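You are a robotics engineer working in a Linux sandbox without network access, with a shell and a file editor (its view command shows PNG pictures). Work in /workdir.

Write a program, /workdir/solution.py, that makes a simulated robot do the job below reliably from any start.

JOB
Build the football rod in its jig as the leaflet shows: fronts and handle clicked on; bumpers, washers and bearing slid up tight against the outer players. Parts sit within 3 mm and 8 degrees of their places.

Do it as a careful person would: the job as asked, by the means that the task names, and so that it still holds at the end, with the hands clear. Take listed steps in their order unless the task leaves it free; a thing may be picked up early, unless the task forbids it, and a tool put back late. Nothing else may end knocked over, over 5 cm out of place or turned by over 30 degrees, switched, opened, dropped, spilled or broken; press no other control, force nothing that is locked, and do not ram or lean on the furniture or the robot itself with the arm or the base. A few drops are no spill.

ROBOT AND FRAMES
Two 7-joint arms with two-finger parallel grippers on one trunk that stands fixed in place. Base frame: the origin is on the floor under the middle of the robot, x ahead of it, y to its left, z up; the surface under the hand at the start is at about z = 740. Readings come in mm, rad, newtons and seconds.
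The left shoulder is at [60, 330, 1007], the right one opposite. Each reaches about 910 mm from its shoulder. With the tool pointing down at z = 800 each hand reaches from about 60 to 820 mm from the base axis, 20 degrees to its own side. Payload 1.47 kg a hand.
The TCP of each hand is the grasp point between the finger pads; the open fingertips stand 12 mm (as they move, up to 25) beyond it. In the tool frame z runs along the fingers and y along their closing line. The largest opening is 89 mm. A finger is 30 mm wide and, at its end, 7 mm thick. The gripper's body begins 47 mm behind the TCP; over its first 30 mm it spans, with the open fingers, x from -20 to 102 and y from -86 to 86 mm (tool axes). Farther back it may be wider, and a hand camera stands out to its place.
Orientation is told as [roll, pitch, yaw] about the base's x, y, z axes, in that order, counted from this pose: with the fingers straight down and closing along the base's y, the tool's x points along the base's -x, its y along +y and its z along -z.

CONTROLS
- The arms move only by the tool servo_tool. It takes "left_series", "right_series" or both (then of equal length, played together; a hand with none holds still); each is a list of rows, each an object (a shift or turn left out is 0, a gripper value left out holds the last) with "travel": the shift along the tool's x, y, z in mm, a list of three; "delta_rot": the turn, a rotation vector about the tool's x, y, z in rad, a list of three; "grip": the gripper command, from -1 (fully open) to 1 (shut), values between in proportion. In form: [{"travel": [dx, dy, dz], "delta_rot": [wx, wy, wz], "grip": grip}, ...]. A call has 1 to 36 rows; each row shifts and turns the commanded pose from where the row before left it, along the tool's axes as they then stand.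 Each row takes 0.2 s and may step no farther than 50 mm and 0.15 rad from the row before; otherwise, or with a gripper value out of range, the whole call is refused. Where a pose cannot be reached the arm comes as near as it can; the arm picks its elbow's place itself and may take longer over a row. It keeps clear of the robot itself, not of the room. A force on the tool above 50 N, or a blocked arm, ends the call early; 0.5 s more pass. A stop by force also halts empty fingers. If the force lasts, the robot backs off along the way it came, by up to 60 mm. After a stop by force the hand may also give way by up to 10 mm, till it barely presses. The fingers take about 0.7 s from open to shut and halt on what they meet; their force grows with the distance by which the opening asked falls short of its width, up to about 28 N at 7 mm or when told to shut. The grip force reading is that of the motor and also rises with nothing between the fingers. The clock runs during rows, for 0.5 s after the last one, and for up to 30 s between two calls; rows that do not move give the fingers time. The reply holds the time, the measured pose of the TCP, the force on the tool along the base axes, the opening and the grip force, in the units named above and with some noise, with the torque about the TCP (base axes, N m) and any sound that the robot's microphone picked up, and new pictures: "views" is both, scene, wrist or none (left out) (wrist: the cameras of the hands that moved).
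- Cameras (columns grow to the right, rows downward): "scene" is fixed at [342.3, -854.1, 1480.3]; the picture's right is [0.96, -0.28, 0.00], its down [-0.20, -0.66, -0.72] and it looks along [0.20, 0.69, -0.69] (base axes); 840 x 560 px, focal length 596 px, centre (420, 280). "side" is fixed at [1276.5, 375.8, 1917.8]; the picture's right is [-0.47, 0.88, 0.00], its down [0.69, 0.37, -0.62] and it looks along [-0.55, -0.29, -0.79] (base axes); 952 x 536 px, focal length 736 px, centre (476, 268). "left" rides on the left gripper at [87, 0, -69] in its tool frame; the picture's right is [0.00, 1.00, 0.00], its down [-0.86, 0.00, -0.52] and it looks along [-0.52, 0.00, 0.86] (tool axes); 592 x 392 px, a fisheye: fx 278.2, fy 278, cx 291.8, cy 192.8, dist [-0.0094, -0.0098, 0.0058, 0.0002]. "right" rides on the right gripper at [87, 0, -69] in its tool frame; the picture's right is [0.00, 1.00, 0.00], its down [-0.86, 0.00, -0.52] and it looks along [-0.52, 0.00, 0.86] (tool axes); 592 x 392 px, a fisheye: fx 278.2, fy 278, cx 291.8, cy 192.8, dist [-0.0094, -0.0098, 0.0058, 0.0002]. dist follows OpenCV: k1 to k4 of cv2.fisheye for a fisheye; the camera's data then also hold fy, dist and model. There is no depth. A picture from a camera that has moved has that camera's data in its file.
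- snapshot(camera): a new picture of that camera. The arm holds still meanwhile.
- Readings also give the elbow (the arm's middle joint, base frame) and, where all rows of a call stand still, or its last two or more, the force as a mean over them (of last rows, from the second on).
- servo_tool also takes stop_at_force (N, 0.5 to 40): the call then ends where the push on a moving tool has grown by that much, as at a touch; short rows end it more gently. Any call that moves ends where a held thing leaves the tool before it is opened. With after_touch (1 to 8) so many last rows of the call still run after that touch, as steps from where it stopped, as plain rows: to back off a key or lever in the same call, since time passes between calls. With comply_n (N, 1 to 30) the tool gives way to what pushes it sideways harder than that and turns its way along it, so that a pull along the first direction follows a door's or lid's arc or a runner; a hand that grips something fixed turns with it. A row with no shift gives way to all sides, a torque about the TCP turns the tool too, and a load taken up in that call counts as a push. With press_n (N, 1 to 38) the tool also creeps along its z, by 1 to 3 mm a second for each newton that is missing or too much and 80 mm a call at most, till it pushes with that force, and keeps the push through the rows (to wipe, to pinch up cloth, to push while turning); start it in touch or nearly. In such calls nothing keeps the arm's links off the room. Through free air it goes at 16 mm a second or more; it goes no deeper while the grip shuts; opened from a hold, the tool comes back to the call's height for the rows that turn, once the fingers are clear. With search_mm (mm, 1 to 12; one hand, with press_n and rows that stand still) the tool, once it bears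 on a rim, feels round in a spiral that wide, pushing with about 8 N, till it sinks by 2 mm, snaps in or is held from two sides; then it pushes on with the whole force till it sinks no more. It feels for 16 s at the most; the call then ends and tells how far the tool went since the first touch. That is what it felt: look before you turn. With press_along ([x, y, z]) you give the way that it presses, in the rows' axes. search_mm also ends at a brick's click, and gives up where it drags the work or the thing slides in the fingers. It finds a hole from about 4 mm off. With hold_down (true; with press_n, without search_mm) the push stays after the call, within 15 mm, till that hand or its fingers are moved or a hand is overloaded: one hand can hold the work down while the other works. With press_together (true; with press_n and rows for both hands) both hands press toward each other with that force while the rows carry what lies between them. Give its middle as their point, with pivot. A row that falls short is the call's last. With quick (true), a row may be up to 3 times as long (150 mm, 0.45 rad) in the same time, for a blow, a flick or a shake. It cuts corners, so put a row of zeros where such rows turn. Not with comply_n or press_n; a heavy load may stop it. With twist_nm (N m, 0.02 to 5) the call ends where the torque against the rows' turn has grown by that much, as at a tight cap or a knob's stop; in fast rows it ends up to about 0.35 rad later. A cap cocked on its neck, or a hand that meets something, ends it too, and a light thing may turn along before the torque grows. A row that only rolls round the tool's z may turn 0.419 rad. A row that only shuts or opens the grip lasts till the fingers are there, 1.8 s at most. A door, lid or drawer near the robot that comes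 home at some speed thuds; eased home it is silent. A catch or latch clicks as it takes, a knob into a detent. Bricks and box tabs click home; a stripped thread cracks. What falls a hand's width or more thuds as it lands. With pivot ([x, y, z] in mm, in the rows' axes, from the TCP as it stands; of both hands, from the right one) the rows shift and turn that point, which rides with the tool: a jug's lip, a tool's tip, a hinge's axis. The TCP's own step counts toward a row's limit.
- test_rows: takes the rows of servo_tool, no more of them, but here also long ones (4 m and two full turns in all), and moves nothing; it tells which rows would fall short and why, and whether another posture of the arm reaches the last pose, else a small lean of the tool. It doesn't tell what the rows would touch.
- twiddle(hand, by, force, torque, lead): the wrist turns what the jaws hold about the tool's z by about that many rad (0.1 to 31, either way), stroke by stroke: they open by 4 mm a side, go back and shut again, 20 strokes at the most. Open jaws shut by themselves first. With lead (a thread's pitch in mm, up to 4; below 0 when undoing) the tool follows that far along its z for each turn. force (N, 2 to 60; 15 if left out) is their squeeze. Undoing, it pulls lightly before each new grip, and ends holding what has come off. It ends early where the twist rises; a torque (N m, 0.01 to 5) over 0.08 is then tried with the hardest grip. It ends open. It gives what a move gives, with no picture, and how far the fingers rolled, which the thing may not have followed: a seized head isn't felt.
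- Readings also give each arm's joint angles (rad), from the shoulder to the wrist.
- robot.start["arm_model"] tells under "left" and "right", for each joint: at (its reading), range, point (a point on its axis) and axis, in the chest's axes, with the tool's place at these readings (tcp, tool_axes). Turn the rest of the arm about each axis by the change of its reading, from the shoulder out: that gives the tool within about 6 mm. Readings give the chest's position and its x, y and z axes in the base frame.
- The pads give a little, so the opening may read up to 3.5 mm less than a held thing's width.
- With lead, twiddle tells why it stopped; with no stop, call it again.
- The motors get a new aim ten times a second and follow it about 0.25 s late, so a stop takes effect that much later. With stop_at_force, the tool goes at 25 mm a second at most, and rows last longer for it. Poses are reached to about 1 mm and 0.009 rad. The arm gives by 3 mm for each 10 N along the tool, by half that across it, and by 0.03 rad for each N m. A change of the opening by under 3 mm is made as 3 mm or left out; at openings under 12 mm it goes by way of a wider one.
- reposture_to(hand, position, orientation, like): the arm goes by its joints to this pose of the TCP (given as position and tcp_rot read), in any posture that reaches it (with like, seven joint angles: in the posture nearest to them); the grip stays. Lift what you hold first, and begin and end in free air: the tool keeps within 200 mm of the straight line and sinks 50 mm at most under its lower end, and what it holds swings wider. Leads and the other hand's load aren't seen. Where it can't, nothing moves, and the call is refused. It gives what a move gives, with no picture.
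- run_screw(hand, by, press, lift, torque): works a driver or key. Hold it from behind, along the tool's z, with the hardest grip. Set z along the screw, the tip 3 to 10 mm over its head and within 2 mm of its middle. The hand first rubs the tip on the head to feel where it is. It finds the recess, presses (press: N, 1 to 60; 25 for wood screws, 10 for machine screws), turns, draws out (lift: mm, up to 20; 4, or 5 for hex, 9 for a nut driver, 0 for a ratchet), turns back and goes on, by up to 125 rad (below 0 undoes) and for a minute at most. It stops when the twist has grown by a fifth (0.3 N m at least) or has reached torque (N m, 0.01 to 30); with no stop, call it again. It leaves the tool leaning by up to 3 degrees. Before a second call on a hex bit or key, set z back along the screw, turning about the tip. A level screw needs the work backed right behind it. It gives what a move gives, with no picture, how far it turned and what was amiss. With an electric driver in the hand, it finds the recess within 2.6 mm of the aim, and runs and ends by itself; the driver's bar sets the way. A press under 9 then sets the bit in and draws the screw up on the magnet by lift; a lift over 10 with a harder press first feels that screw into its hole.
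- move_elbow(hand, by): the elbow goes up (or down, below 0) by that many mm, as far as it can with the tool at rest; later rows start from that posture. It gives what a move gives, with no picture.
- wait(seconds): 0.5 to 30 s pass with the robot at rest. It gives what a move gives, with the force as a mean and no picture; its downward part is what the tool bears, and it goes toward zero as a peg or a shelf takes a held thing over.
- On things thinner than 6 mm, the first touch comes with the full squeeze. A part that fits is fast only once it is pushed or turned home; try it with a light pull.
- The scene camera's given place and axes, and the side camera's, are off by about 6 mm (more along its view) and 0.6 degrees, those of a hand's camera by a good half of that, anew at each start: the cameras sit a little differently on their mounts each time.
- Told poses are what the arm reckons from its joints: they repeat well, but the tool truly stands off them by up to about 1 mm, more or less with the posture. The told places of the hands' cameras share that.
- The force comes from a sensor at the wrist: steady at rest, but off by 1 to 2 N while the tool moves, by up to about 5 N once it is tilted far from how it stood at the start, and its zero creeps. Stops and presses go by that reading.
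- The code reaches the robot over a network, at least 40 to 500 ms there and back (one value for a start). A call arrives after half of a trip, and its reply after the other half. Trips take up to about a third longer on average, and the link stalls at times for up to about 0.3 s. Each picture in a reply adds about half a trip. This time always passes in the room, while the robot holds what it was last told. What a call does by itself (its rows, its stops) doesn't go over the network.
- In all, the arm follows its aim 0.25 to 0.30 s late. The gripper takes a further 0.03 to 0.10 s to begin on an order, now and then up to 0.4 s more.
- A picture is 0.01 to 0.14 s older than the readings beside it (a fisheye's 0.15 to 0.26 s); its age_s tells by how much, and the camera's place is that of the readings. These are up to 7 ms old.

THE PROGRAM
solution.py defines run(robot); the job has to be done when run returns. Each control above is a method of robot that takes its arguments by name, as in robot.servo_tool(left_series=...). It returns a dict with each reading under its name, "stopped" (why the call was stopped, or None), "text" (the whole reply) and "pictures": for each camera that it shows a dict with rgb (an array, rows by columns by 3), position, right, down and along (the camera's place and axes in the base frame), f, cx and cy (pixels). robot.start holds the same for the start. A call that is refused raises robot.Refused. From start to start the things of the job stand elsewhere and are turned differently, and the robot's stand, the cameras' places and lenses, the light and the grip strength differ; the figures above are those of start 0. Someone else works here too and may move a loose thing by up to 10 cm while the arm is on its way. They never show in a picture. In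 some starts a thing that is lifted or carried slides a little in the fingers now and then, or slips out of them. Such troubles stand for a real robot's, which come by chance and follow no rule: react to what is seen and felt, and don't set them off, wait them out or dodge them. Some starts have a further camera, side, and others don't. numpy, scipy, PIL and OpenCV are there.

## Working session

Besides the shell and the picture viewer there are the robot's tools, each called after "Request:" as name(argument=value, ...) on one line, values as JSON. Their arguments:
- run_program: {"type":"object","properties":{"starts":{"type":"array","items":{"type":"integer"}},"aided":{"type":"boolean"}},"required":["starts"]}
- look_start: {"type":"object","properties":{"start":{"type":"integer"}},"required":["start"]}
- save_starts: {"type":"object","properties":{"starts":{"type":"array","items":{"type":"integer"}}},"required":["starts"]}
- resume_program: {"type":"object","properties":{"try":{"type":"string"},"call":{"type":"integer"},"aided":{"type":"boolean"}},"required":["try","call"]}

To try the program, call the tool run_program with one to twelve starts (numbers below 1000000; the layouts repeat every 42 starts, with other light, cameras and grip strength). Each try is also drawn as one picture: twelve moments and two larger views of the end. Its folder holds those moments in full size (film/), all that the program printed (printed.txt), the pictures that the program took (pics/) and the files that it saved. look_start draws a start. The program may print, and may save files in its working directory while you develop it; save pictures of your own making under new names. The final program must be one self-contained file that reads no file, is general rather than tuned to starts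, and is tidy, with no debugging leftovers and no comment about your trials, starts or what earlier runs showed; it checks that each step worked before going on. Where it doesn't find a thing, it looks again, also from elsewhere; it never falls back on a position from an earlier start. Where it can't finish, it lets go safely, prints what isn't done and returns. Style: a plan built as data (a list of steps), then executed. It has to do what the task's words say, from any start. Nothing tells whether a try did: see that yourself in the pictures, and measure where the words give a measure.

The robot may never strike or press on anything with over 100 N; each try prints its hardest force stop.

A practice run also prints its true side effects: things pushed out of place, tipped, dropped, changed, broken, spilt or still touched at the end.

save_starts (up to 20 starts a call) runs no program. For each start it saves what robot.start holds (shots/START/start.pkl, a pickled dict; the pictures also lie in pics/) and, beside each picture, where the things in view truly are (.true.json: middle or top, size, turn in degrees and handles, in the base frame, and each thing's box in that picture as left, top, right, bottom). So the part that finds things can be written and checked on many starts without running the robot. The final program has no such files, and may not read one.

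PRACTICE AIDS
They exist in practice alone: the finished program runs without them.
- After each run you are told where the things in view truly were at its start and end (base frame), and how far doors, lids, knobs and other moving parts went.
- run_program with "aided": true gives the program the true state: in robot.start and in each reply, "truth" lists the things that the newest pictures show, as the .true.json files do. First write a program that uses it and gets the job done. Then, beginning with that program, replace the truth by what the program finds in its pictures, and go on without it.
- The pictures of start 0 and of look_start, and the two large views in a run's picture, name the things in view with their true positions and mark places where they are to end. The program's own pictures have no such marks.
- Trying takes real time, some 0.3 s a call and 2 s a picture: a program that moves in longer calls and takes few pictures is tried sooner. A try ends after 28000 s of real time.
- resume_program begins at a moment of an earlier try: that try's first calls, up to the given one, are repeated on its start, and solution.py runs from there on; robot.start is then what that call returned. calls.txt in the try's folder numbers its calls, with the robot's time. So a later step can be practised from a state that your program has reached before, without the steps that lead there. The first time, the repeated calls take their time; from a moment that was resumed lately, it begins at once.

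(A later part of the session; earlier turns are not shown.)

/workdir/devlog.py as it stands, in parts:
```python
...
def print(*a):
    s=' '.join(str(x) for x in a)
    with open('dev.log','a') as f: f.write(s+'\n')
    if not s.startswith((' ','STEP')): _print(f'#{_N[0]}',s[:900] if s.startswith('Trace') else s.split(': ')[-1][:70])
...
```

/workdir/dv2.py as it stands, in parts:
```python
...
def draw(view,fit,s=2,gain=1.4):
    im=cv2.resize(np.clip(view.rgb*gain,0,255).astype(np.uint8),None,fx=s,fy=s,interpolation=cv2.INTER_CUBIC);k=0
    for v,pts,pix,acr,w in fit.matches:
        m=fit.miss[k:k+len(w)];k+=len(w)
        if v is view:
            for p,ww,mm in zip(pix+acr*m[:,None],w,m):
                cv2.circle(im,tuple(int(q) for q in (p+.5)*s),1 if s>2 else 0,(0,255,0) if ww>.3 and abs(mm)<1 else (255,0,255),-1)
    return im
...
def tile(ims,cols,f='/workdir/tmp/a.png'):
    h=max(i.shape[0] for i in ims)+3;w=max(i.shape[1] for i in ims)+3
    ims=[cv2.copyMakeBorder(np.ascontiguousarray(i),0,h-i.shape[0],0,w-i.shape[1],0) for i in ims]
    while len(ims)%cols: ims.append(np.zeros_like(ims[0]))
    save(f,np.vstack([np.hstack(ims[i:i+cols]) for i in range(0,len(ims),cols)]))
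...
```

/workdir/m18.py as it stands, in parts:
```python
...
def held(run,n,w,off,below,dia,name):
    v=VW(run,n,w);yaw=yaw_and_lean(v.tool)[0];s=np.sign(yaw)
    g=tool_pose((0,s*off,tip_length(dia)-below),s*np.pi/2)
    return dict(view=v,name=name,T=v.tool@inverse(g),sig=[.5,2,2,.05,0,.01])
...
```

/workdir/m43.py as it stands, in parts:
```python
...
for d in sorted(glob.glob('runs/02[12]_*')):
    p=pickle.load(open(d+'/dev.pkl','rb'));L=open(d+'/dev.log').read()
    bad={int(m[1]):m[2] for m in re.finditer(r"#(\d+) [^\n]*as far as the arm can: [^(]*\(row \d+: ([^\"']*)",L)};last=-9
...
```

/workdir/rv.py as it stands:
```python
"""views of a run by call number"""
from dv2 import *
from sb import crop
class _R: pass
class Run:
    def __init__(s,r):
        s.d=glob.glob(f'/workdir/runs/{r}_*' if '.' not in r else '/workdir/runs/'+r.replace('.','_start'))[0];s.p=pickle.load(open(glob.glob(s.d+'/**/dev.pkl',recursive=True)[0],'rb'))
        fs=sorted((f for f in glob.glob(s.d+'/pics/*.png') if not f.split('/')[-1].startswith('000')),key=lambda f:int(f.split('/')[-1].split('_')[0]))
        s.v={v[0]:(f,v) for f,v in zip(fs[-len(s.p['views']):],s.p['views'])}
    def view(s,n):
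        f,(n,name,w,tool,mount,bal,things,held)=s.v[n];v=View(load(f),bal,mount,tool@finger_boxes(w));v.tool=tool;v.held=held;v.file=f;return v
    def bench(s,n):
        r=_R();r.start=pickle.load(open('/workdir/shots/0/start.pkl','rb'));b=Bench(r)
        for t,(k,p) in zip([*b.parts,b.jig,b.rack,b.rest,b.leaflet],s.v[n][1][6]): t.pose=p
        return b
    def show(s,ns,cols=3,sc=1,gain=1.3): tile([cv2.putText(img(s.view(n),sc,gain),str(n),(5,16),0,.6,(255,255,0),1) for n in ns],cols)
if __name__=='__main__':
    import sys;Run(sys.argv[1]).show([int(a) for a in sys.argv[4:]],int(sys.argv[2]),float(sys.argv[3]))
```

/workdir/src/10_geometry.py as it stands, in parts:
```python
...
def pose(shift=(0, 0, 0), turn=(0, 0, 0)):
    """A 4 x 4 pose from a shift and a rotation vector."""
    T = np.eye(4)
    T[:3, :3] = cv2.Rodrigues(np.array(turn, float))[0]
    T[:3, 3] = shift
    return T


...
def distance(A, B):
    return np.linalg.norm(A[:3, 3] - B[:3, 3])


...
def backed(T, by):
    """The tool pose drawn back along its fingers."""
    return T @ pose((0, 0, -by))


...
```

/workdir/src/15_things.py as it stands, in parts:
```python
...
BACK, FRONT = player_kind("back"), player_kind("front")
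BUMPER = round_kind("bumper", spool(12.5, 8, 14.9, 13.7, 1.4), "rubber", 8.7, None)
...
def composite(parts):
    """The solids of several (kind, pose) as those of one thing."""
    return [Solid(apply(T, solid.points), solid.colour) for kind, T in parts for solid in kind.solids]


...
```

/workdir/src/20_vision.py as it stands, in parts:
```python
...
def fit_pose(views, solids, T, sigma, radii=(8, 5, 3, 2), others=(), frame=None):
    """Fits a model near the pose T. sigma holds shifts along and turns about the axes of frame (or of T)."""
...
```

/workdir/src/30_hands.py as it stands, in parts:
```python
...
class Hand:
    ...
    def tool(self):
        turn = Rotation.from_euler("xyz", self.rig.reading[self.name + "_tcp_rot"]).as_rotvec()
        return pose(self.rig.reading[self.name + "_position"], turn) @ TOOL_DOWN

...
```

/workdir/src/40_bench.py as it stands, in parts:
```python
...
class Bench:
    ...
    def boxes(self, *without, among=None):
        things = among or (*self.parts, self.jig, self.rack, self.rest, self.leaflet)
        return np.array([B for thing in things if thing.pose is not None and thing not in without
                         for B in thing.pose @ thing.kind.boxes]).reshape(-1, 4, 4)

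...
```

```bash
cd /workdir && cat src/20_vision.py
```

```text
# ---------------------------------------------------------------- pictures

def white_balance(picture):
    """The colour of the picture's nearly neutral parts, which are mostly the table."""
    rgb = np.asarray(picture["rgb"], np.float32)[::4, ::4].reshape(-1, 3)
    neutral = rgb[(rgb.min(1) > 15) & (rgb.max(1) < 245) & (rgb[:, 0] < 1.6 * rgb[:, 2]) & (rgb[:, 0] > 0.8 * rgb[:, 2])]
    return np.median(neutral / neutral.mean(1, keepdims=True), axis=0) if len(neutral) else np.ones(3, np.float32)


class View:
    """A picture with its lens, the pose of its camera and the boxes of the robot that hide parts of it."""

    def __init__(self, picture, balance, mount=np.eye(4), blockers=()):
        self.rgb = cv2.GaussianBlur(np.asarray(picture["rgb"], np.float32) / balance, (0, 0), 0.7)
        self.focal = np.array([picture["f"], picture.get("fy", picture["f"])])
        self.centre = np.array([picture["cx"], picture["cy"]])
        self.dist = picture["dist"] if picture.get("model") == "fisheye" else None
        turn = Rotation.from_matrix(np.c_[picture["right"], picture["down"], picture["along"]])
        self.told = pose(picture["position"], turn.as_rotvec())
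        self.pose = self.told @ mount
        self.blockers = list(blockers)

    @property
    def eye(self):
        return self.pose[:3, 3]

    def lens(self, q):
        """Pixels of points in the camera's frame."""
        if self.dist is None:
            return self.centre + self.focal * q[..., :2] / np.maximum(q[..., 2:], 1.0)
        r = np.maximum(np.hypot(q[..., 0], q[..., 1]), 1e-9)
        angle = np.arctan2(r, q[..., 2])
        bend = 1 + sum(k * angle ** (2 * i + 2) for i, k in enumerate(self.dist))
        return self.centre + self.focal * q[..., :2] * (angle * bend / r)[..., None]

    def pixels(self, points):
        return self.lens(apply(inverse(self.pose), points))

    def shows(self, pixels, margin=2):
        size = np.array(self.rgb.shape[1::-1])
        inside = np.all((pixels > margin) & (pixels < size - 1 - margin), axis=-1)
        if self.dist is not None:
            inside &= np.linalg.norm((pixels - self.centre) / self.focal, axis=-1) < 1.03 - margin / self.focal[0]
        return inside

    def sample(self, pixels):
        grid = np.asarray(pixels, np.float32).reshape(len(pixels), -1, 2)
        colours = cv2.remap(self.rgb, grid, None, cv2.INTER_CUBIC, borderMode=cv2.BORDER_REPLICATE)
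        return np.maximum(colours, 0).reshape(np.shape(pixels)[:-1] + (3,))

    def hidden(self, points, others=()):
        """Which points of the base frame lie behind the robot's boxes or the other boxes."""
        boxes = np.array([*self.blockers, *others]).reshape(-1, 4, 4)
        back = np.linalg.inv(boxes)
        eye = (back[:, :3, :3] @ self.eye + back[:, :3, 3])[:, None]
        rate = (points - self.eye) @ back[:, :3, :3].swapaxes(1, 2) + 1e-12
        near, far = (-np.sign(rate) - eye) / rate, (np.sign(rate) - eye) / rate
        return np.any((near.max(-1) < np.minimum(far.min(-1), 1)) & (near.max(-1) > 0), axis=0)


def likeness(rgb, colour):
    """A number that is higher on the named colour than on what lies round it."""
    r, g, b = np.moveaxis(rgb, -1, 0)
    total = r + g + b + 25
    light, red, yellow = np.log(total), (r - g) / total, (g - b) / total
    warmth = red + yellow
    return {"blue": lambda: -3 * warmth,
            "orange": lambda: 3 * red,
            "tan": lambda: 0.4 * light - 5 * np.abs(warmth - 0.12),
            "wood": lambda: -4 * np.abs(warmth - 0.17),
            "white": lambda: light - 3 * np.abs(warmth),
            "black": lambda: -light - 2 * np.abs(warmth),
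            "light": lambda: light,
            "warm": lambda: 4 * warmth}[colour]()


def membership(rgb, colour):
    """1 on what is brown, dark grey rubber or else pale (light grey or white), and 0 on other colours."""
    r, g, b = np.moveaxis(rgb, -1, 0)
    total = r + g + b + 25
    red, yellow = (r - g) / total, (g - b) / total
    if colour == "brown":
        limits = [(red - 0.035) / 0.03, (0.2 - red) / 0.04, (red - yellow + 0.03) / 0.03]
    elif colour == "rubber":
        limits = [(0.09 - np.abs(red + yellow)) / 0.04, (120 - total) / 30]
    else:
        limits = 2 * [(0.17 - np.abs(red + yellow - 0.03)) / 0.06, (total - 60) / 50]
    return np.clip(limits, 0, 1).prod(0)


def contrast(inside, outside, colour):
    """How much an edge looks like the border of that colour.

    Glossy and pale things, and holes in them, may be lighter or darker than what is round them, and so may rubber in the shade."""
    if colour not in ("metal", "brown", "pale", "hole", "rubber"):
        return likeness(inside, colour) - likeness(outside, colour)
    change = np.hypot(contrast(inside, outside, "light"), contrast(inside, outside, "warm"))
    if colour == "metal":
        return change
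    change = np.minimum(1.6 * change, 1) * membership(outside if colour == "hole" else inside, colour)
    return np.maximum(change, contrast(inside, outside, "black")) if colour == "rubber" else change


def model_edges(view, solids, T, others=(), spacing=3.0):
    """Visible outline points of a model at pose T, in the model's frame, with tangents, normals and colours."""
    eye = apply(inverse(T), view.eye)
    found = []
    for solid in solids:
        if solid.colour:
            per_pixel = np.linalg.norm(np.clip(eye, solid.points.min(0), solid.points.max(0)) - eye) / view.focal[0]
            points, tangents, normals = solid.outline(eye, spacing * per_pixel)
            found.append((points, tangents, normals, np.full(len(points), solid.colour, object)))
    points, tangents, normals, colours = (np.concatenate(part) for part in zip(*found))
    keep = view.shows(view.pixels(apply(T, points)), 4)
    points, tangents, normals, colours = points[keep], tangents[keep], normals[keep], colours[keep]
    reach = np.linalg.norm(points - eye, axis=1)
    probes = points + np.array([-1.5, -0.3, 0.3, 2.0])[:, None, None] * normals * (reach / view.focal[0])[:, None]
    entries = np.array([solid.entry(eye, probes.reshape(-1, 3)) for solid in solids]).reshape(len(solids), 4, -1)
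    depth = (entries.min(0) - 1) * reach
    same = np.isfinite(depth) & (np.array([solid.colour for solid in solids], object)[entries.argmin(0)] == colours)
    keep = same[:2].all(0) & (~same[2:] & (depth[2:] > -3)).all(0)
    keep &= ~view.hidden(apply(T, probes[::3].reshape(-1, 3)), others).reshape(2, -1).any(0)
    return points[keep], tangents[keep], normals[keep], colours[keep]


def match_edges(view, edges, T, radius):
    """Looks across each outline point for its edge: model points, pixels, normals and weights."""
    points, tangents, normals, colours = edges
    at = view.pixels(apply(T, points))
    along = unit(view.pixels(apply(T, points + 0.1 * tangents)) - at)
    across = along[:, ::-1] * (1, -1)
    across *= np.sign(np.sum(across * (view.pixels(apply(T, points + 0.1 * normals)) - at), 1))[:, None]
    offsets = np.arange(-radius - 2, radius + 2.01, 0.5)
    line = at[:, None] + offsets[:, None] * across[:, None]
    rgb = sum(view.sample(line + side * along[:, None]) for side in (-1, 0, 1)) / 3
    drop = np.zeros((len(points), len(offsets) - 6))
    for colour in set(colours):
        drop[colours == colour] = np.clip(contrast(rgb[colours == colour, :-6], rgb[colours == colour, 6:], colour), 0, 1)
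    slope = np.linalg.norm(rgb[:, 2:-4] - rgb[:, 4:-2], axis=-1)
    offsets = offsets[3:-3]
    peak = (slope[:, 1:-1] >= slope[:, :-2]) & (slope[:, 1:-1] > slope[:, 2:])
    score = peak * (drop * np.sqrt(slope))[:, 1:-1] * np.exp(-0.7 * (offsets[1:-1] / radius) ** 2)
    best, rows = score.argmax(1) + 1, np.arange(len(points))
    before, top, after = (slope[rows, best + i] for i in (-1, 0, 1))
    offset = offsets[best] + np.clip(0.25 * (after - before) / np.maximum(2 * top - before - after, 1e-6), -0.3, 0.3)
    weight = np.clip((drop[rows, best] - 0.06) / 0.3, 0, 1) * np.clip(top / 5, 0, 1) * (score.max(1) > 0)
    return points, at + offset[:, None] * across, across, weight


class Fit:
    """Fits a model's outline to pictures.

    place(x, view) gives the model's pose in the camera's frame for the parameters x, which start
    at zero and are expected within sigma. agreement is the share of the outline that was found;
    in all_round every direction of the outline counts alike, so that a straight edge earns little."""

    def __init__(self, views, solids, place, sigma, radii=(8, 5, 3, 2), others=()):
        sigma = np.asarray(sigma, float)
        x = np.zeros(len(sigma))
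        self.x, self.agreement, self.all_round, self.count = x, 0.0, 0.0, 0
        for radius in radii:
            matches = []
            for view in views:
                T = view.pose @ place(x, view)
                edges = model_edges(view, solids, T, others)
                if len(edges[0]):
                    matches.append((view, *match_edges(view, edges, T, radius)))
            if not matches:
                return
            weight = np.concatenate([match[4] for match in matches])

            def misses(x):
                return np.concatenate([np.sum((view.lens(apply(place(x, view), points)) - pixels) * across, 1)
                                       for view, points, pixels, across, _ in matches])

            miss = misses(x)
            slopes = np.array([(misses(x + 1e-3 * s) - miss) * 1e3 for s in np.diag(sigma)]).T
            for scale in radius * np.array([0.6, 0.4, 0.25, 0.25]):
                w = 0.5 * weight / (1 + (miss / scale) ** 2) ** 2
                normal = slopes.T @ (w[:, None] * slopes) + np.eye(len(x))
                x = x - sigma * np.linalg.solve(normal, slopes.T @ (w * miss) + x / sigma)
                miss = misses(x)
        self.matches, self.miss = matches, miss
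        self.x, self.count = x, len(weight)
        found = ((weight > 0.2) & (np.abs(miss) < 1.2)) * min(self.count / 25, 1)
        rarity = np.concatenate([1 / np.sum(np.clip(match[3] @ match[3].T, 0, 1) ** 8, 1) for match in matches])
        self.agreement, self.all_round = found.mean(), np.average(found, weights=rarity)


def fit_pose(views, solids, T, sigma, radii=(8, 5, 3, 2), others=(), frame=None):
    """Fits a model near the pose T. sigma holds shifts along and turns about the axes of frame (or of T)."""
    middle = T if frame is None else frame
    local = inverse(middle) @ T
    fit = Fit(views, solids, lambda x, view: inverse(view.pose) @ middle @ pose(x[:3], x[3:]) @ local,
              np.maximum(sigma, 1e-6), radii, others)
    fit.pose = middle @ pose(fit.x[:3], fit.x[3:]) @ local
    return fit


def best_fit(views, solids, starts, *arguments):
    """The best of the fits from one pose or several."""
    return max((fit_pose(views, solids, T, *arguments) for T in np.reshape(starts, (-1, 4, 4))), key=lambda fit: fit.agreement)


class Scan:
    """Searches a picture for a model's outline on a map of the level at the given height.

    What lies behind the masks (boxes) counts as unseen."""

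    PITCH, CELL, WAYS = 1.5, 48, 16

    def __init__(self, view, middle, reach, height, size, masks=()):
        self.view, self.height, self.maps = view, height, {}
        self.border = int(1.3 * size / self.PITCH) + 30
        self.cells = np.ceil(2 * np.array(reach) / self.PITCH / self.CELL).astype(int)
        shape = self.cells * self.CELL + 2 * self.border
        self.origin = np.array(middle[:2]) - shape * self.PITCH / 2
        grid = np.moveaxis(np.indices(shape), 0, -1) * self.PITCH + self.origin
        pixels = view.pixels(np.dstack([grid, np.full(shape, height)]))
        self.rgb, self.seen = cv2.GaussianBlur(view.sample(pixels), (0, 0), 0.6), view.shows(pixels).astype(np.uint8)
        for mask in (*masks, *view.blockers):
            points = box_corners([mask])
            if points[:, 2].max() < view.eye[2] - 10:
                cv2.fillConvexPoly(self.seen, cv2.convexHull(self.on_map(points)[:, ::-1].astype(np.int32)), 0)

    def edge_map(self, colour, way):
        if (colour, way) not in self.maps:
            step = 1.6 * np.array([np.sin(2 * np.pi * way / self.WAYS), np.cos(2 * np.pi * way / self.WAYS)])
            outside, inside = (cv2.warpAffine(self.rgb, np.c_[np.eye(2), s], self.rgb.shape[1::-1]) for s in (-step, step))
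            strength = np.clip((contrast(inside, outside, colour) - 0.05) / 0.25, 0, 1).astype(np.float32) * self.seen
            self.maps[colour, way] = cv2.GaussianBlur(cv2.dilate(strength, np.ones((2, 2))), (0, 0), 0.8).astype(np.float16)
        return self.maps[colour, way]

    def on_map(self, points):
        eye = self.view.eye
        level = eye + (points - eye) * ((self.height - eye[2]) / (points[:, 2] - eye[2]))[:, None]
        return (level[:, :2] - self.origin) / self.PITCH

    def run(self, solids, stances, colour=None):
        """The best (score, pose) of each cell. Stances are poses over the origin; cells without the colour are left out."""
        found, half = [], self.CELL // 2
        for cell in np.ndindex(*self.cells):
            i, j = self.border + half + self.CELL * np.array(cell)
            window = np.s_[i - half - 6:i + half + 6, j - half - 6:j + half + 6]
            if np.sum(self.seen[window] * (likeness(self.rgb[window], colour) > 0.5 if colour else 1)) >= 25:
                place = (*(self.origin + self.PITCH * np.array([i, j])), 0)
                found.append(max((self.try_stance(solids, shifted(T, place)) for T in stances), key=lambda result: result[0]))
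        return sorted(found, key=lambda result: -result[0])

    def try_stance(self, solids, T):
        points, tangents, normals, colours = model_edges(self.view, solids, T, spacing=5.0)
        at = self.on_map(apply(T, points))
        across = (self.on_map(apply(T, points + tangents)) - at)[:, ::-1] * (1, -1)
        across *= np.sign(np.sum(across * (self.on_map(apply(T, points + normals)) - at), 1))[:, None]
        ways = np.round(np.arctan2(across[:, 1], across[:, 0]) * self.WAYS / (2 * np.pi)).astype(int) % self.WAYS
        total = np.zeros((self.CELL, self.CELL), np.float32)
        for (i, j), colour, way in zip(np.round(at).astype(int) - self.CELL // 2, colours, ways):
            window = self.edge_map(colour, way)[max(i, 0):i + self.CELL, max(j, 0):j + self.CELL]
            if window.shape == total.shape:
                total += window
        best = np.array(np.unravel_index(total.argmax(), total.shape)) - self.CELL // 2
        return total.max() / max(len(points) + 5, 20), shifted(T, (*(self.PITCH * best), 0))


def striped(view, T):
    """Whether the player at T shows the stripes of a front."""
    along, across = np.meshgrid(np.arange(-2, 27, 2.0), np.arange(-11, 11.1, 1.0))
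    chest = view.sample(view.pixels(apply(T, np.dstack([along, across, np.full_like(along, HALF)]))))
    orange = np.median(likeness(chest, "orange"), axis=1)
    return max(orange[:8].min(), orange[-8:].min()) < 0.55 * orange[9:14].mean()


def find_hole(view, rod, y, reach=10.0):
    """How clearly a hole shows near y on the rod, how far along from y it is, and how far it is rolled from the top.

    The reflections on the rod run along it, so only the rim of a hole changes the picture along the rod."""
    step, radius = 0.25, 2.7
    eye = apply(inverse(rod), view.eye)
    rolls = np.arctan2(eye[0], eye[2]) + np.arange(-1.2, 1.2, step / ROD_RADIUS)
    shifts = np.arange(-reach - 5, reach + 5, step)
    roll, shift = np.meshgrid(rolls, shifts)
    skin = view.sample(view.pixels(apply(rod, np.dstack([ROD_RADIUS * np.sin(roll), y + shift, ROD_RADIUS * np.cos(roll)]))))
    change = np.zeros(roll.shape, np.float32)
    change[2:-2] = np.tanh(contrast(skin[4:], skin[:-4], "metal") / 0.35)
    across, along = step * (np.indices((33, 33))[::-1] - 16)
    off = np.hypot(ROD_RADIUS * np.sin(across / ROD_RADIUS), along)
    rim = np.exp(-((off - radius) / 0.4) ** 2) * np.abs(along)
    score = cv2.filter2D(change - np.median(change, axis=0), -1, rim / rim.sum(), borderType=cv2.BORDER_CONSTANT)
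    i, j = np.unravel_index(score.argmax(), score.shape)
    return score[i, j], shifts[i], rolls[j]
```

View /workdir/tmp/a.png

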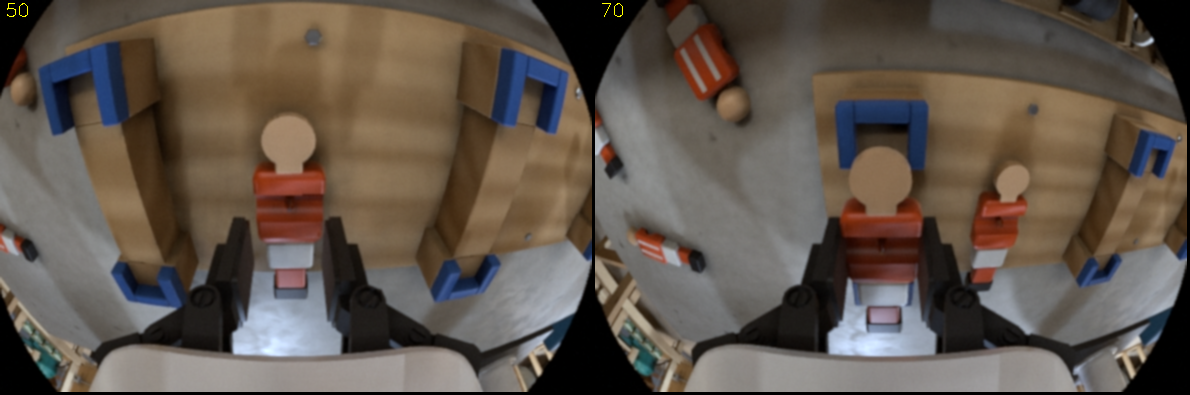

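```bash
cd /workdir && cat dv2.py | head -60; cat sb.py | head -30
```

```text
from dv import load,save,truth,glob,json,pickle
import glob as _g
for f in sorted(_g.glob('/workdir/src/[0-9]*.py')): exec(compile(open(f).read(),f,'exec'))
def draw(view,fit,s=2,gain=1.4):
    im=cv2.resize(np.clip(view.rgb*gain,0,255).astype(np.uint8),None,fx=s,fy=s,interpolation=cv2.INTER_CUBIC);k=0
    for v,pts,pix,acr,w in fit.matches:
        m=fit.miss[k:k+len(w)];k+=len(w)
        if v is view:
            for p,ww,mm in zip(pix+acr*m[:,None],w,m):
                cv2.circle(im,tuple(int(q) for q in (p+.5)*s),1 if s>2 else 0,(0,255,0) if ww>.3 and abs(mm)<1 else (255,0,255),-1)
    return im
ML,MR=np.load('/workdir/tmp/M0l.npy'),np.load('/workdir/tmp/M0r.npy')
def V0(run,n):
    f=glob.glob(f'/workdir/runs/{run}_start0/pics/{n:03d}_*.png')[0];p=load(f);return View(p,white_balance(load(f"/workdir/shots/0/pics/000_{f.split("_")[-1]}")),ML if 'left' in f else MR if 'right' in f else np.eye(4))
def grid(v,cx,cy,z,hx,hy,s=6,step=10,gain=1.8):
    A,B=np.meshgrid(np.arange(hx,-hx,-1/s),np.arange(hy,-hy,-1/s),indexing='ij')
    im=np.clip(v.sample(v.pixels(np.stack([cx+A,cy+B,np.full_like(A,z)],-1)))*gain,0,255).astype(np.uint8)
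    for a in np.arange(-hx//step*step+step,hx,step): im[int((hx-a)*s),::4]=(255,0,0) if a==0 else (255,255,0)
    for b in np.arange(-hy//step*step+step,hy,step): im[::4,int((hy-b)*s)]=(255,0,0) if b==0 else (255,255,0)
    return im
def tile(ims,cols,f='/workdir/tmp/a.png'):
    h=max(i.shape[0] for i in ims)+3;w=max(i.shape[1] for i in ims)+3
    ims=[cv2.copyMakeBorder(np.ascontiguousarray(i),0,h-i.shape[0],0,w-i.shape[1],0) for i in ims]
    while len(ims)%cols: ims.append(np.zeros_like(ims[0]))
    save(f,np.vstack([np.hstack(ims[i:i+cols]) for i in range(0,len(ims),cols)]))
CAM=pose((87,0,-69));CAM[:3,:3]=np.array([[0,1,0],[-.8556,0,-.5177],[-.5177,0,.8556]]).T
def VW(run,n,w):
    v=V0(run,n);v.tool=v.told@inverse(CAM);v.blockers=list(v.tool@finger_boxes(w));return v
def wire(im,v,boxes,s,col=(0,255,255)):
    for B in boxes:
        c=apply(B,corners((-1,1),(-1,1),(-1,1)))
        for i in range(8):
            for k in (1,2,4):
                if not i&k:
                    p=v.pixels(np.linspace(c[i],c[i|k],10));cv2.polylines(im,[((p+.5)*s).astype(np.int32)],False,col,1)
    return im
def img(v,s=2,gain=1.4): return cv2.resize(np.clip(v.rgb*gain,0,255).astype(np.uint8),None,fx=s,fy=s,interpolation=cv2.INTER_CUBIC)
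"""shape bundle: refine shape parameters on many views"""
from dv2 import *
def support(solid,n): return (n@solid.points.T).max(1)
def bundle(build,theta,free,obs,iters=4,radius=3,prior=1.5):
    # obs: list of dict(view,name,T,sig,others)
    theta=dict(theta)
    for it in range(iters):
        rows=[];rhs=[];cache={}
        N=len(free)+6*len(obs)
        ag=[]
        for k,o in enumerate(obs):
            if o['name'] not in cache:
                cache[o['name']]=[build(o['name'],theta)]+[build(o['name'],{**theta,f:theta[f]+.2}) for f in free]
            S=cache[o['name']];v=o['view']
            o.setdefault('T0',o['T'])
            f=fit_pose([v],S[0],o['T0'],o['sig'],(8,5,3,2),o.get('others',()),o['T0']);o['fit']=f;T=f.pose;ag.append(round(f.agreement,2))
            e=model_edges(v,S[0],T,o.get('others',()),2.);pts,pix,acr,w=match_edges(v,e,T,radius)
            n=e[2];miss=np.sum((v.pixels(apply(T,pts))-pix)*acr,1)
            ppm=np.sum((v.pixels(apply(T,pts+.1*n))-v.pixels(apply(T,pts)))*acr,1)*10
            own=np.argmin([np.abs(support(s,n)-np.sum(pts*n,1))+np.maximum((pts@s.planes[:,:3].T+s.planes[:,3]).max(1),0)+(0 if s.colour else 9) for s in S[0]],0)
            A=np.zeros((len(pts),N))
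            for j in range(len(free)):
                for i in set(own):
                    m=own==i;A[m,j]=(support(S[j+1][i],n[m])-support(S[0][i],n[m]))/.2*ppm[m]
            for j in range(6):
                d=np.zeros(6);d[j]=1e-3
                A[:,len(free)+6*k+j]=np.sum((v.pixels(apply(T@pose(d[:3],d[3:]),pts))-v.pixels(apply(T,pts)))*acr,1)*1e3
            ww=np.sqrt(.3*w/(1+(miss/1.5)**2)**2)
            rows.append(A*ww[:,None]);rhs.append(-miss*ww)
            P=np.zeros((6,N));sig=np.maximum(o['sig'],1e-4);P[range(6),len(free)+6*k+np.arange(6)]=1/sig;rows.append(P);rhs.append(-f.x/sig)
```

```bash
cd /workdir && cat > m45.py <<'E'
from rv import *
R=Run('024.5');v=R.view(70);b=R.bench(70)
T=v.tool@v.held
print(v.held.round(2));th=[t for t in b.players if t.pose is not None and distance(t.pose,T)<5][0]
for t in b.players: print(t.kind.name,t.pose[:3,3].round())
pads=backed(v.tool,-18)
f=fit_pose([v],BACK.solids,T,(1.5,.3,.25,.003,.008,.01),(8,5,3,2),b.boxes(th),pads);print(f.agreement,f.count,f.x)
f2=fit_pose([v],BACK.solids,T,(4,.3,4,.01,.2,.02),(8,5,3,2),b.boxes(th),pads);print(f2.agreement,f2.count,f2.x)
ims=[draw(v,ff,4)[130*4:345*4,220*4:360*4] for ff in (f,f2)]
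tile(ims,2)
E
python m45.py
```

```text
[[ 1.    0.    0.   -7.85]
 [ 0.   -1.    0.    0.  ]
 [ 0.   -0.   -1.   26.24]
 [ 0.    0.    0.    1.  ]]
back [ 695. -391.  740.]
back [502.  91. 752.]
back [532. 170. 805.]
front [458. 415. 740.]
front [608. 457. 740.]
front [639. 288. 740.]
0.33980582524271846 206 [ 2.06911955e-01 -7.17478255e-01  5.24620988e-03 -1.60883651e-04
 -2.49403670e-04 -5.56808948e-03]
0.46411483253588515 209 [ 1.79670994e+00 -7.01854311e-01 -2.47132886e+00 -1.74603376e-03
  1.99694220e-02 -1.53304348e-02]
```

View /workdir/tmp/a.png

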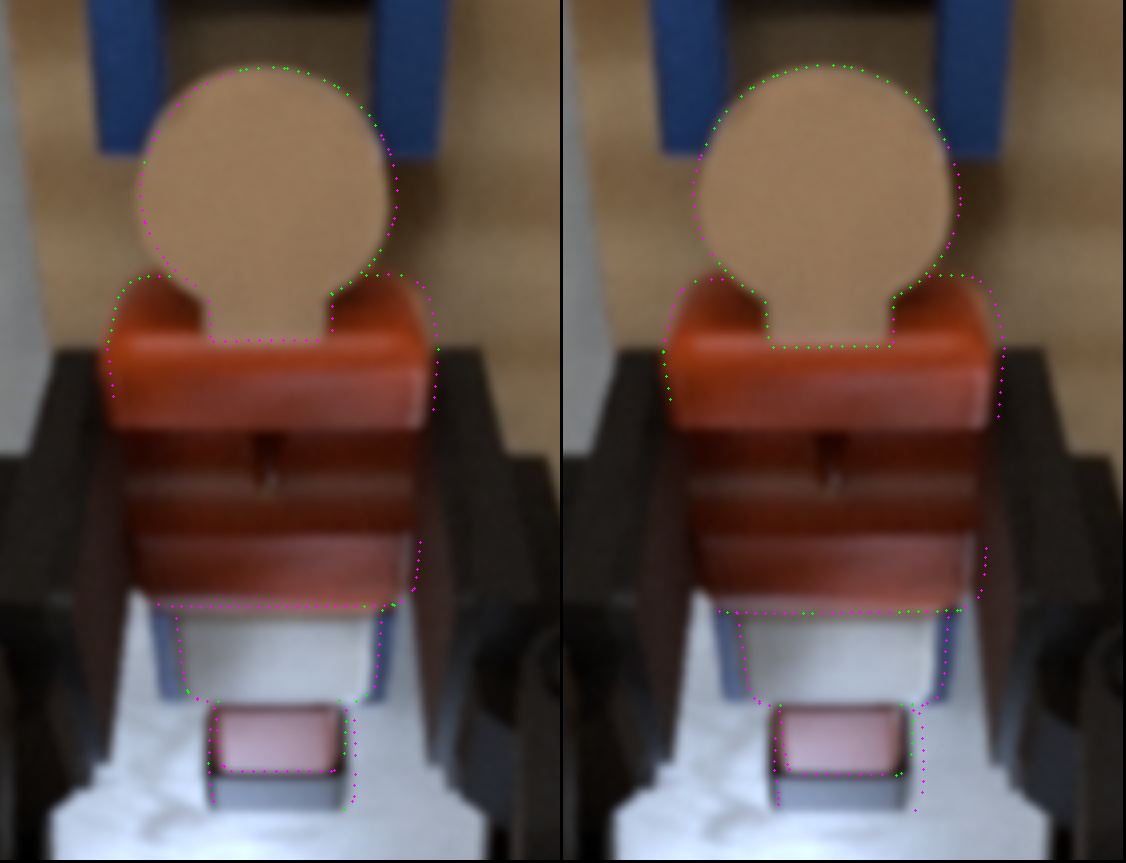

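```bash
cd /workdir && nproc && cat > m46.py <<'E'
from rv import *
import re,sys
from multiprocessing import Pool
def one(d):
    r=d.split('/')[-1].replace('_start','.');R=Run(r);log=open(d+'/dev.log').read();out={'left':[],'right':[]}
    for n in [int(m) for m in re.findall(r'look #(\d+) \w+ by \S*look_at_load',log)]:
        if n not in R.v: continue
        v=R.view(n);b=R.bench(n)
        if v.held is None: continue
        T=v.tool@v.held;th=min((t for t in b.parts if t.pose is not None),key=lambda t:distance(t.pose,T))
        if th.kind not in(BACK,FRONT): continue
        pads=backed(v.tool,-18)
        f0=fit_pose([v],th.kind.solids,T,(1.5,.3,.25,.003,.008,.01),(8,5,3,2),b.boxes(th),pads)
        f=fit_pose([v],th.kind.solids,T,(1.5,1.5,1,.01,.008,.02),(8,5,3,2),b.boxes(th),pads)
        out[R.v[n][1][1]].append(f'{f0.agreement:.2f}>{f.agreement:.2f} x{f.x[0]:.1f} y{f.x[1]:.1f} z{f.x[2]:.1f}')
    return r+' L '+' | '.join(out['left'][:2])+'  R '+' | '.join(out['right'][:2])
ds=sorted(glob.glob('runs/02[124]_start*'))
with Pool(4) as p:
    for s in p.imap(one,ds): print(s)
E
python m46.py; grep mount runs/024_start5/dev.log
```

```text
2
021.0 L 0.77>0.77 x0.9 y0.3 z-0.2 | 0.87>0.88 x-0.7 y-0.1 z-0.4  R 0.72>0.76 x1.2 y-0.3 z-0.8 | 0.68>0.67 x1.4 y-0.3 z1.0
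021.1 L 0.54>0.71 x1.1 y0.2 z1.6 | 0.75>0.75 x-0.1 y0.3 z-0.7  R 0.63>0.75 x-0.3 y-0.4 z-1.0 | 0.77>0.78 x1.2 y0.2 z-0.8
021.12 L 0.74>0.77 x-0.9 y0.1 z0.6 | 0.74>0.73 x-0.6 y0.1 z-0.8  R 0.65>0.77 x0.6 y-0.6 z-1.2 | 0.34>0.52 x0.8 y0.0 z1.8
021.6 L 0.69>0.75 x0.5 y0.6 z-0.9 | 0.71>0.73 x-0.6 y0.4 z-0.8  R 0.93>0.92 x0.3 y-0.3 z0.0 | 0.80>0.81 x1.3 y0.4 z-0.0
021.8 L 0.77>0.79 x1.2 y0.0 z-0.4 | 0.81>0.83 x0.2 y-0.0 z-0.8  R 0.57>0.71 x2.3 y1.4 z-0.3 | 0.64>0.77 x0.8 y1.3 z-0.5
021.9 L 0.89>0.90 x0.5 y0.2 z0.3 | 0.79>0.79 x0.4 y0.0 z-0.3  R 0.62>0.73 x1.7 y-0.3 z-1.1 | 0.61>0.70 x1.4 y-0.5 z-1.2
022.10 L 0.76>0.75 x0.2 y-0.3 z-0.4 | 0.76>0.78 x0.5 y-0.1 z-0.4  R 0.70>0.75 x1.4 y0.8 z-0.4 | 0.67>0.69 x0.0 y0.9 z-0.5
022.11 L 0.74>0.83 x2.3 y1.1 z-0.8 | 0.77>0.77 x0.3 y0.7 z-0.6  R 0.58>0.70 x2.5 y-0.8 z-1.0 | 0.59>0.60 x1.6 y-0.5 z-0.8
022.13 L 0.84>0.90 x0.4 y0.4 z-0.7 | 0.80>0.81 x-0.5 y0.6 z0.1  R 0.75>0.76 x0.6 y-0.5 z-0.4 | 0.74>0.75 x1.4 y-0.3 z-0.3
022.14 L 0.78>0.88 x1.2 y0.4 z-0.7 | 0.84>0.84 x-0.3 y0.1 z0.3  R 0.78>0.75 x-1.4 y0.2 z-0.3 | 0.82>0.83 x0.3 y0.2 z-0.4
022.15 L 0.94>0.91 x0.8 y0.1 z-0.5 | 0.48>0.83 x0.9 y0.0 z3.0  R 0.71>0.69 x-0.3 y-0.0 z-0.5 | 0.42>0.45 x-0.6 y-0.2 z1.4
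022.16 L 0.91>0.91 x0.5 y0.3 z-0.2 | 0.76>0.76 x0.1 y-0.2 z1.1  R 0.64>0.69 x1.5 y0.9 z-0.8 | 0.68>0.78 x0.2 y0.9 z-1.0
022.17 L 0.77>0.75 x0.4 y-0.4 z-0.9 | 0.78>0.76 x0.6 y-0.4 z-0.4  R 0.79>0.78 x-1.2 y0.3 z-0.2 | 0.72>0.76 x0.5 y0.4 z0.0
022.18 L 0.87>0.93 x-0.4 y0.6 z1.0 | 0.86>0.89 x0.0 y0.4 z0.4  R 0.80>0.82 x1.2 y0.0 z-0.6 | 0.84>0.83 x-1.2 y-0.0 z0.1
024.3 L 0.80>0.88 x1.0 y0.2 z1.2  R 0.67>0.78 x0.3 y0.8 z-0.6 | 0.75>0.86 x0.8 y1.0 z-0.4
024.4 L   R 0.64>0.72 x1.5 y0.0 z-0.7 | 0.71>0.80 x0.2 y-0.4 z-1.2
024.5 L 0.81>0.75 x0.9 y-0.1 z-0.7  R 0.09>0.11 x0.9 y-1.1 z0.3 | 0.06>0.09 x-0.9 y-0.9 z-0.2
024.6 L   R 0.93>0.92 x0.3 y-0.4 z0.1 | 0.83>0.81 x1.5 y0.4 z-0.0
024.7 L 0.80>0.80 x0.8 y-0.0 z-0.3  R 0.75>0.72 x-0.0 y-0.0 z-0.6 | 0.64>0.68 x0.6 y0.1 z-1.0
024.9 L 0.87>0.88 x0.1 y0.2 z0.3  R 0.67>0.74 x2.4 y-0.5 z-1.1 | 0.66>0.75 x1.7 y-0.1 z-1.2
  mount [ 0.36 -0.84 -2.34] [-0.0029 -0.0023  0.0018] jig [531.14 -15.3  740.55] -0.0039
  mount [ 2.55  1.41 -7.33] [-0.0107 -0.0016  0.0044] jig [532.33 -14.5  740.37] 0.0025
```

```bash
cd /workdir && cat > m47.py <<'E'
from rv import *
import re,sys
from multiprocessing import Pool
def one(d):
    r=d.split('/')[-1].replace('_start','.');R=Run(r);log=open(d+'/dev.log').read();out={'left':[],'right':[]}
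    for n in [int(m) for m in re.findall(r'look #(\d+) \w+ by \S*look_at_load',log)]:
        if n not in R.v: continue
        v=R.view(n);b=R.bench(n)
        if v.held is None: continue
        T=v.tool@v.held;th=min((t for t in b.parts if t.pose is not None),key=lambda t:distance(t.pose,T))
        pads=backed(v.tool,-18);sq=R.v[n][1][2]/30 if th.kind is BUMPER else 1;S=composite([(th.kind,np.diag([sq,1,1,1]))])
        f0=fit_pose([v],S,T,(1.5,.3,.25,.003,.008,.01),(8,5,3,2),b.boxes(th),pads)
        f=fit_pose([v],S,T,(1.5,1,.25,.003,.008,.01),(8,5,3,2),b.boxes(th),pads)
        out[R.v[n][1][1]].append(f'{th.kind.name[:2]} {100*(f.agreement-f0.agreement):+.0f} {f.x[1]+v.held[1,3]:.1f}')
    return r+' L '+' | '.join(out['left'])+'\n      R '+' | '.join(out['right'])
ds=sorted(glob.glob('runs/021_start*'))+['runs/022_start16','runs/022_start14']
with Pool(2) as p:
    for s in p.imap(one,ds): print(s)
E
python m47.py
```

```text
021.0 L fr -0 0.3 | fr +1 -0.1 | bu +0 -0.1 | bu +0 0.2 | bu +0 -0.0 | bu +1 -0.1 | wa +0 -0.0
      R ba +0 -0.3 | ba -2 -0.3 | ba +2 -0.6 | fr -0 -0.3 | bu +0 -0.1 | wa +8 -0.4 | be +4 -0.3 | ha +2 -0.3 | ha -1 -0.3
021.1 L ba -2 0.3 | fr +0 0.3 | fr -0 0.1 | fr +0 -0.3 | bu +1 -0.3 | wa +0 0.1
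      R ba +0 -0.4 | ba -1 0.3 | bu +2 -1.1 | wa +30 -1.2 | be +13 -1.2 | be -4 -1.3 | ha +1 -1.1
021.12 L ba +3 0.1 | fr +1 0.1 | fr +1 0.4 | fr +0 0.2 | bu +1 -0.1 | wa +2 0.1
      R ba +4 -0.6 | ba -1 0.4 | bu -2 -0.1 | wa -2 -0.3 | be +0 -0.1 | be +1 -0.0 | be -2 0.1 | be -2 0.1 | be +0 0.0 | ha +0 0.0
021.6 L fr -1 0.6 | fr +2 0.4 | fr +1 0.4 | bu -1 0.3 | wa -3 0.5
      R ba -0 -0.3 | ba +0 0.4 | ba -1 0.2 | bu +2 -0.5 | wa +9 -0.9 | be +3 -0.5 | ha +3 -0.6
021.8 L ba +0 0.0 | fr +1 -0.0 | fr +0 0.1 | fr -1 -0.5 | bu +0 0.4 | wa +4 0.8
      R ba +18 1.4 | ba +6 1.3 | bu +31 1.8 | bu +0 1.2 | wa +1 0.4 | wa +0 1.1 | be +11 1.2 | be +4 1.4 | ha +0 -0.1
021.9 L ba +0 0.2 | fr +1 0.0 | fr +0 0.2 | fr +0 -0.3 | bu -1 0.3 | wa +0 0.4
      R ba +1 -0.2 | ba +1 -0.5 | bu -4 0.4 | wa -2 0.1 | be +8 0.8 | ha +1 0.9
022.16 L ba +0 0.3 | fr +0 -0.2 | fr -0 0.2 | fr +0 -0.2 | fr +0 0.5 | bu +0 0.1 | wa -2 0.2
      R ba +5 0.9 | ba +1 0.8 | bu +8 -0.5 | wa +12 -0.8 | be +1 -0.3 | ha +8 -0.7
022.14 L ba +0 0.4 | fr +1 0.1 | fr -0 -0.1 | fr -0 -0.2 | bu +1 -0.1 | wa +0 0.1
      R ba -0 0.1 | ba +0 0.2 | bu +17 -0.9 | wa +2 -0.6 | wa -0 -0.8 | be +7 -0.7 | ha +9 -1.2
```

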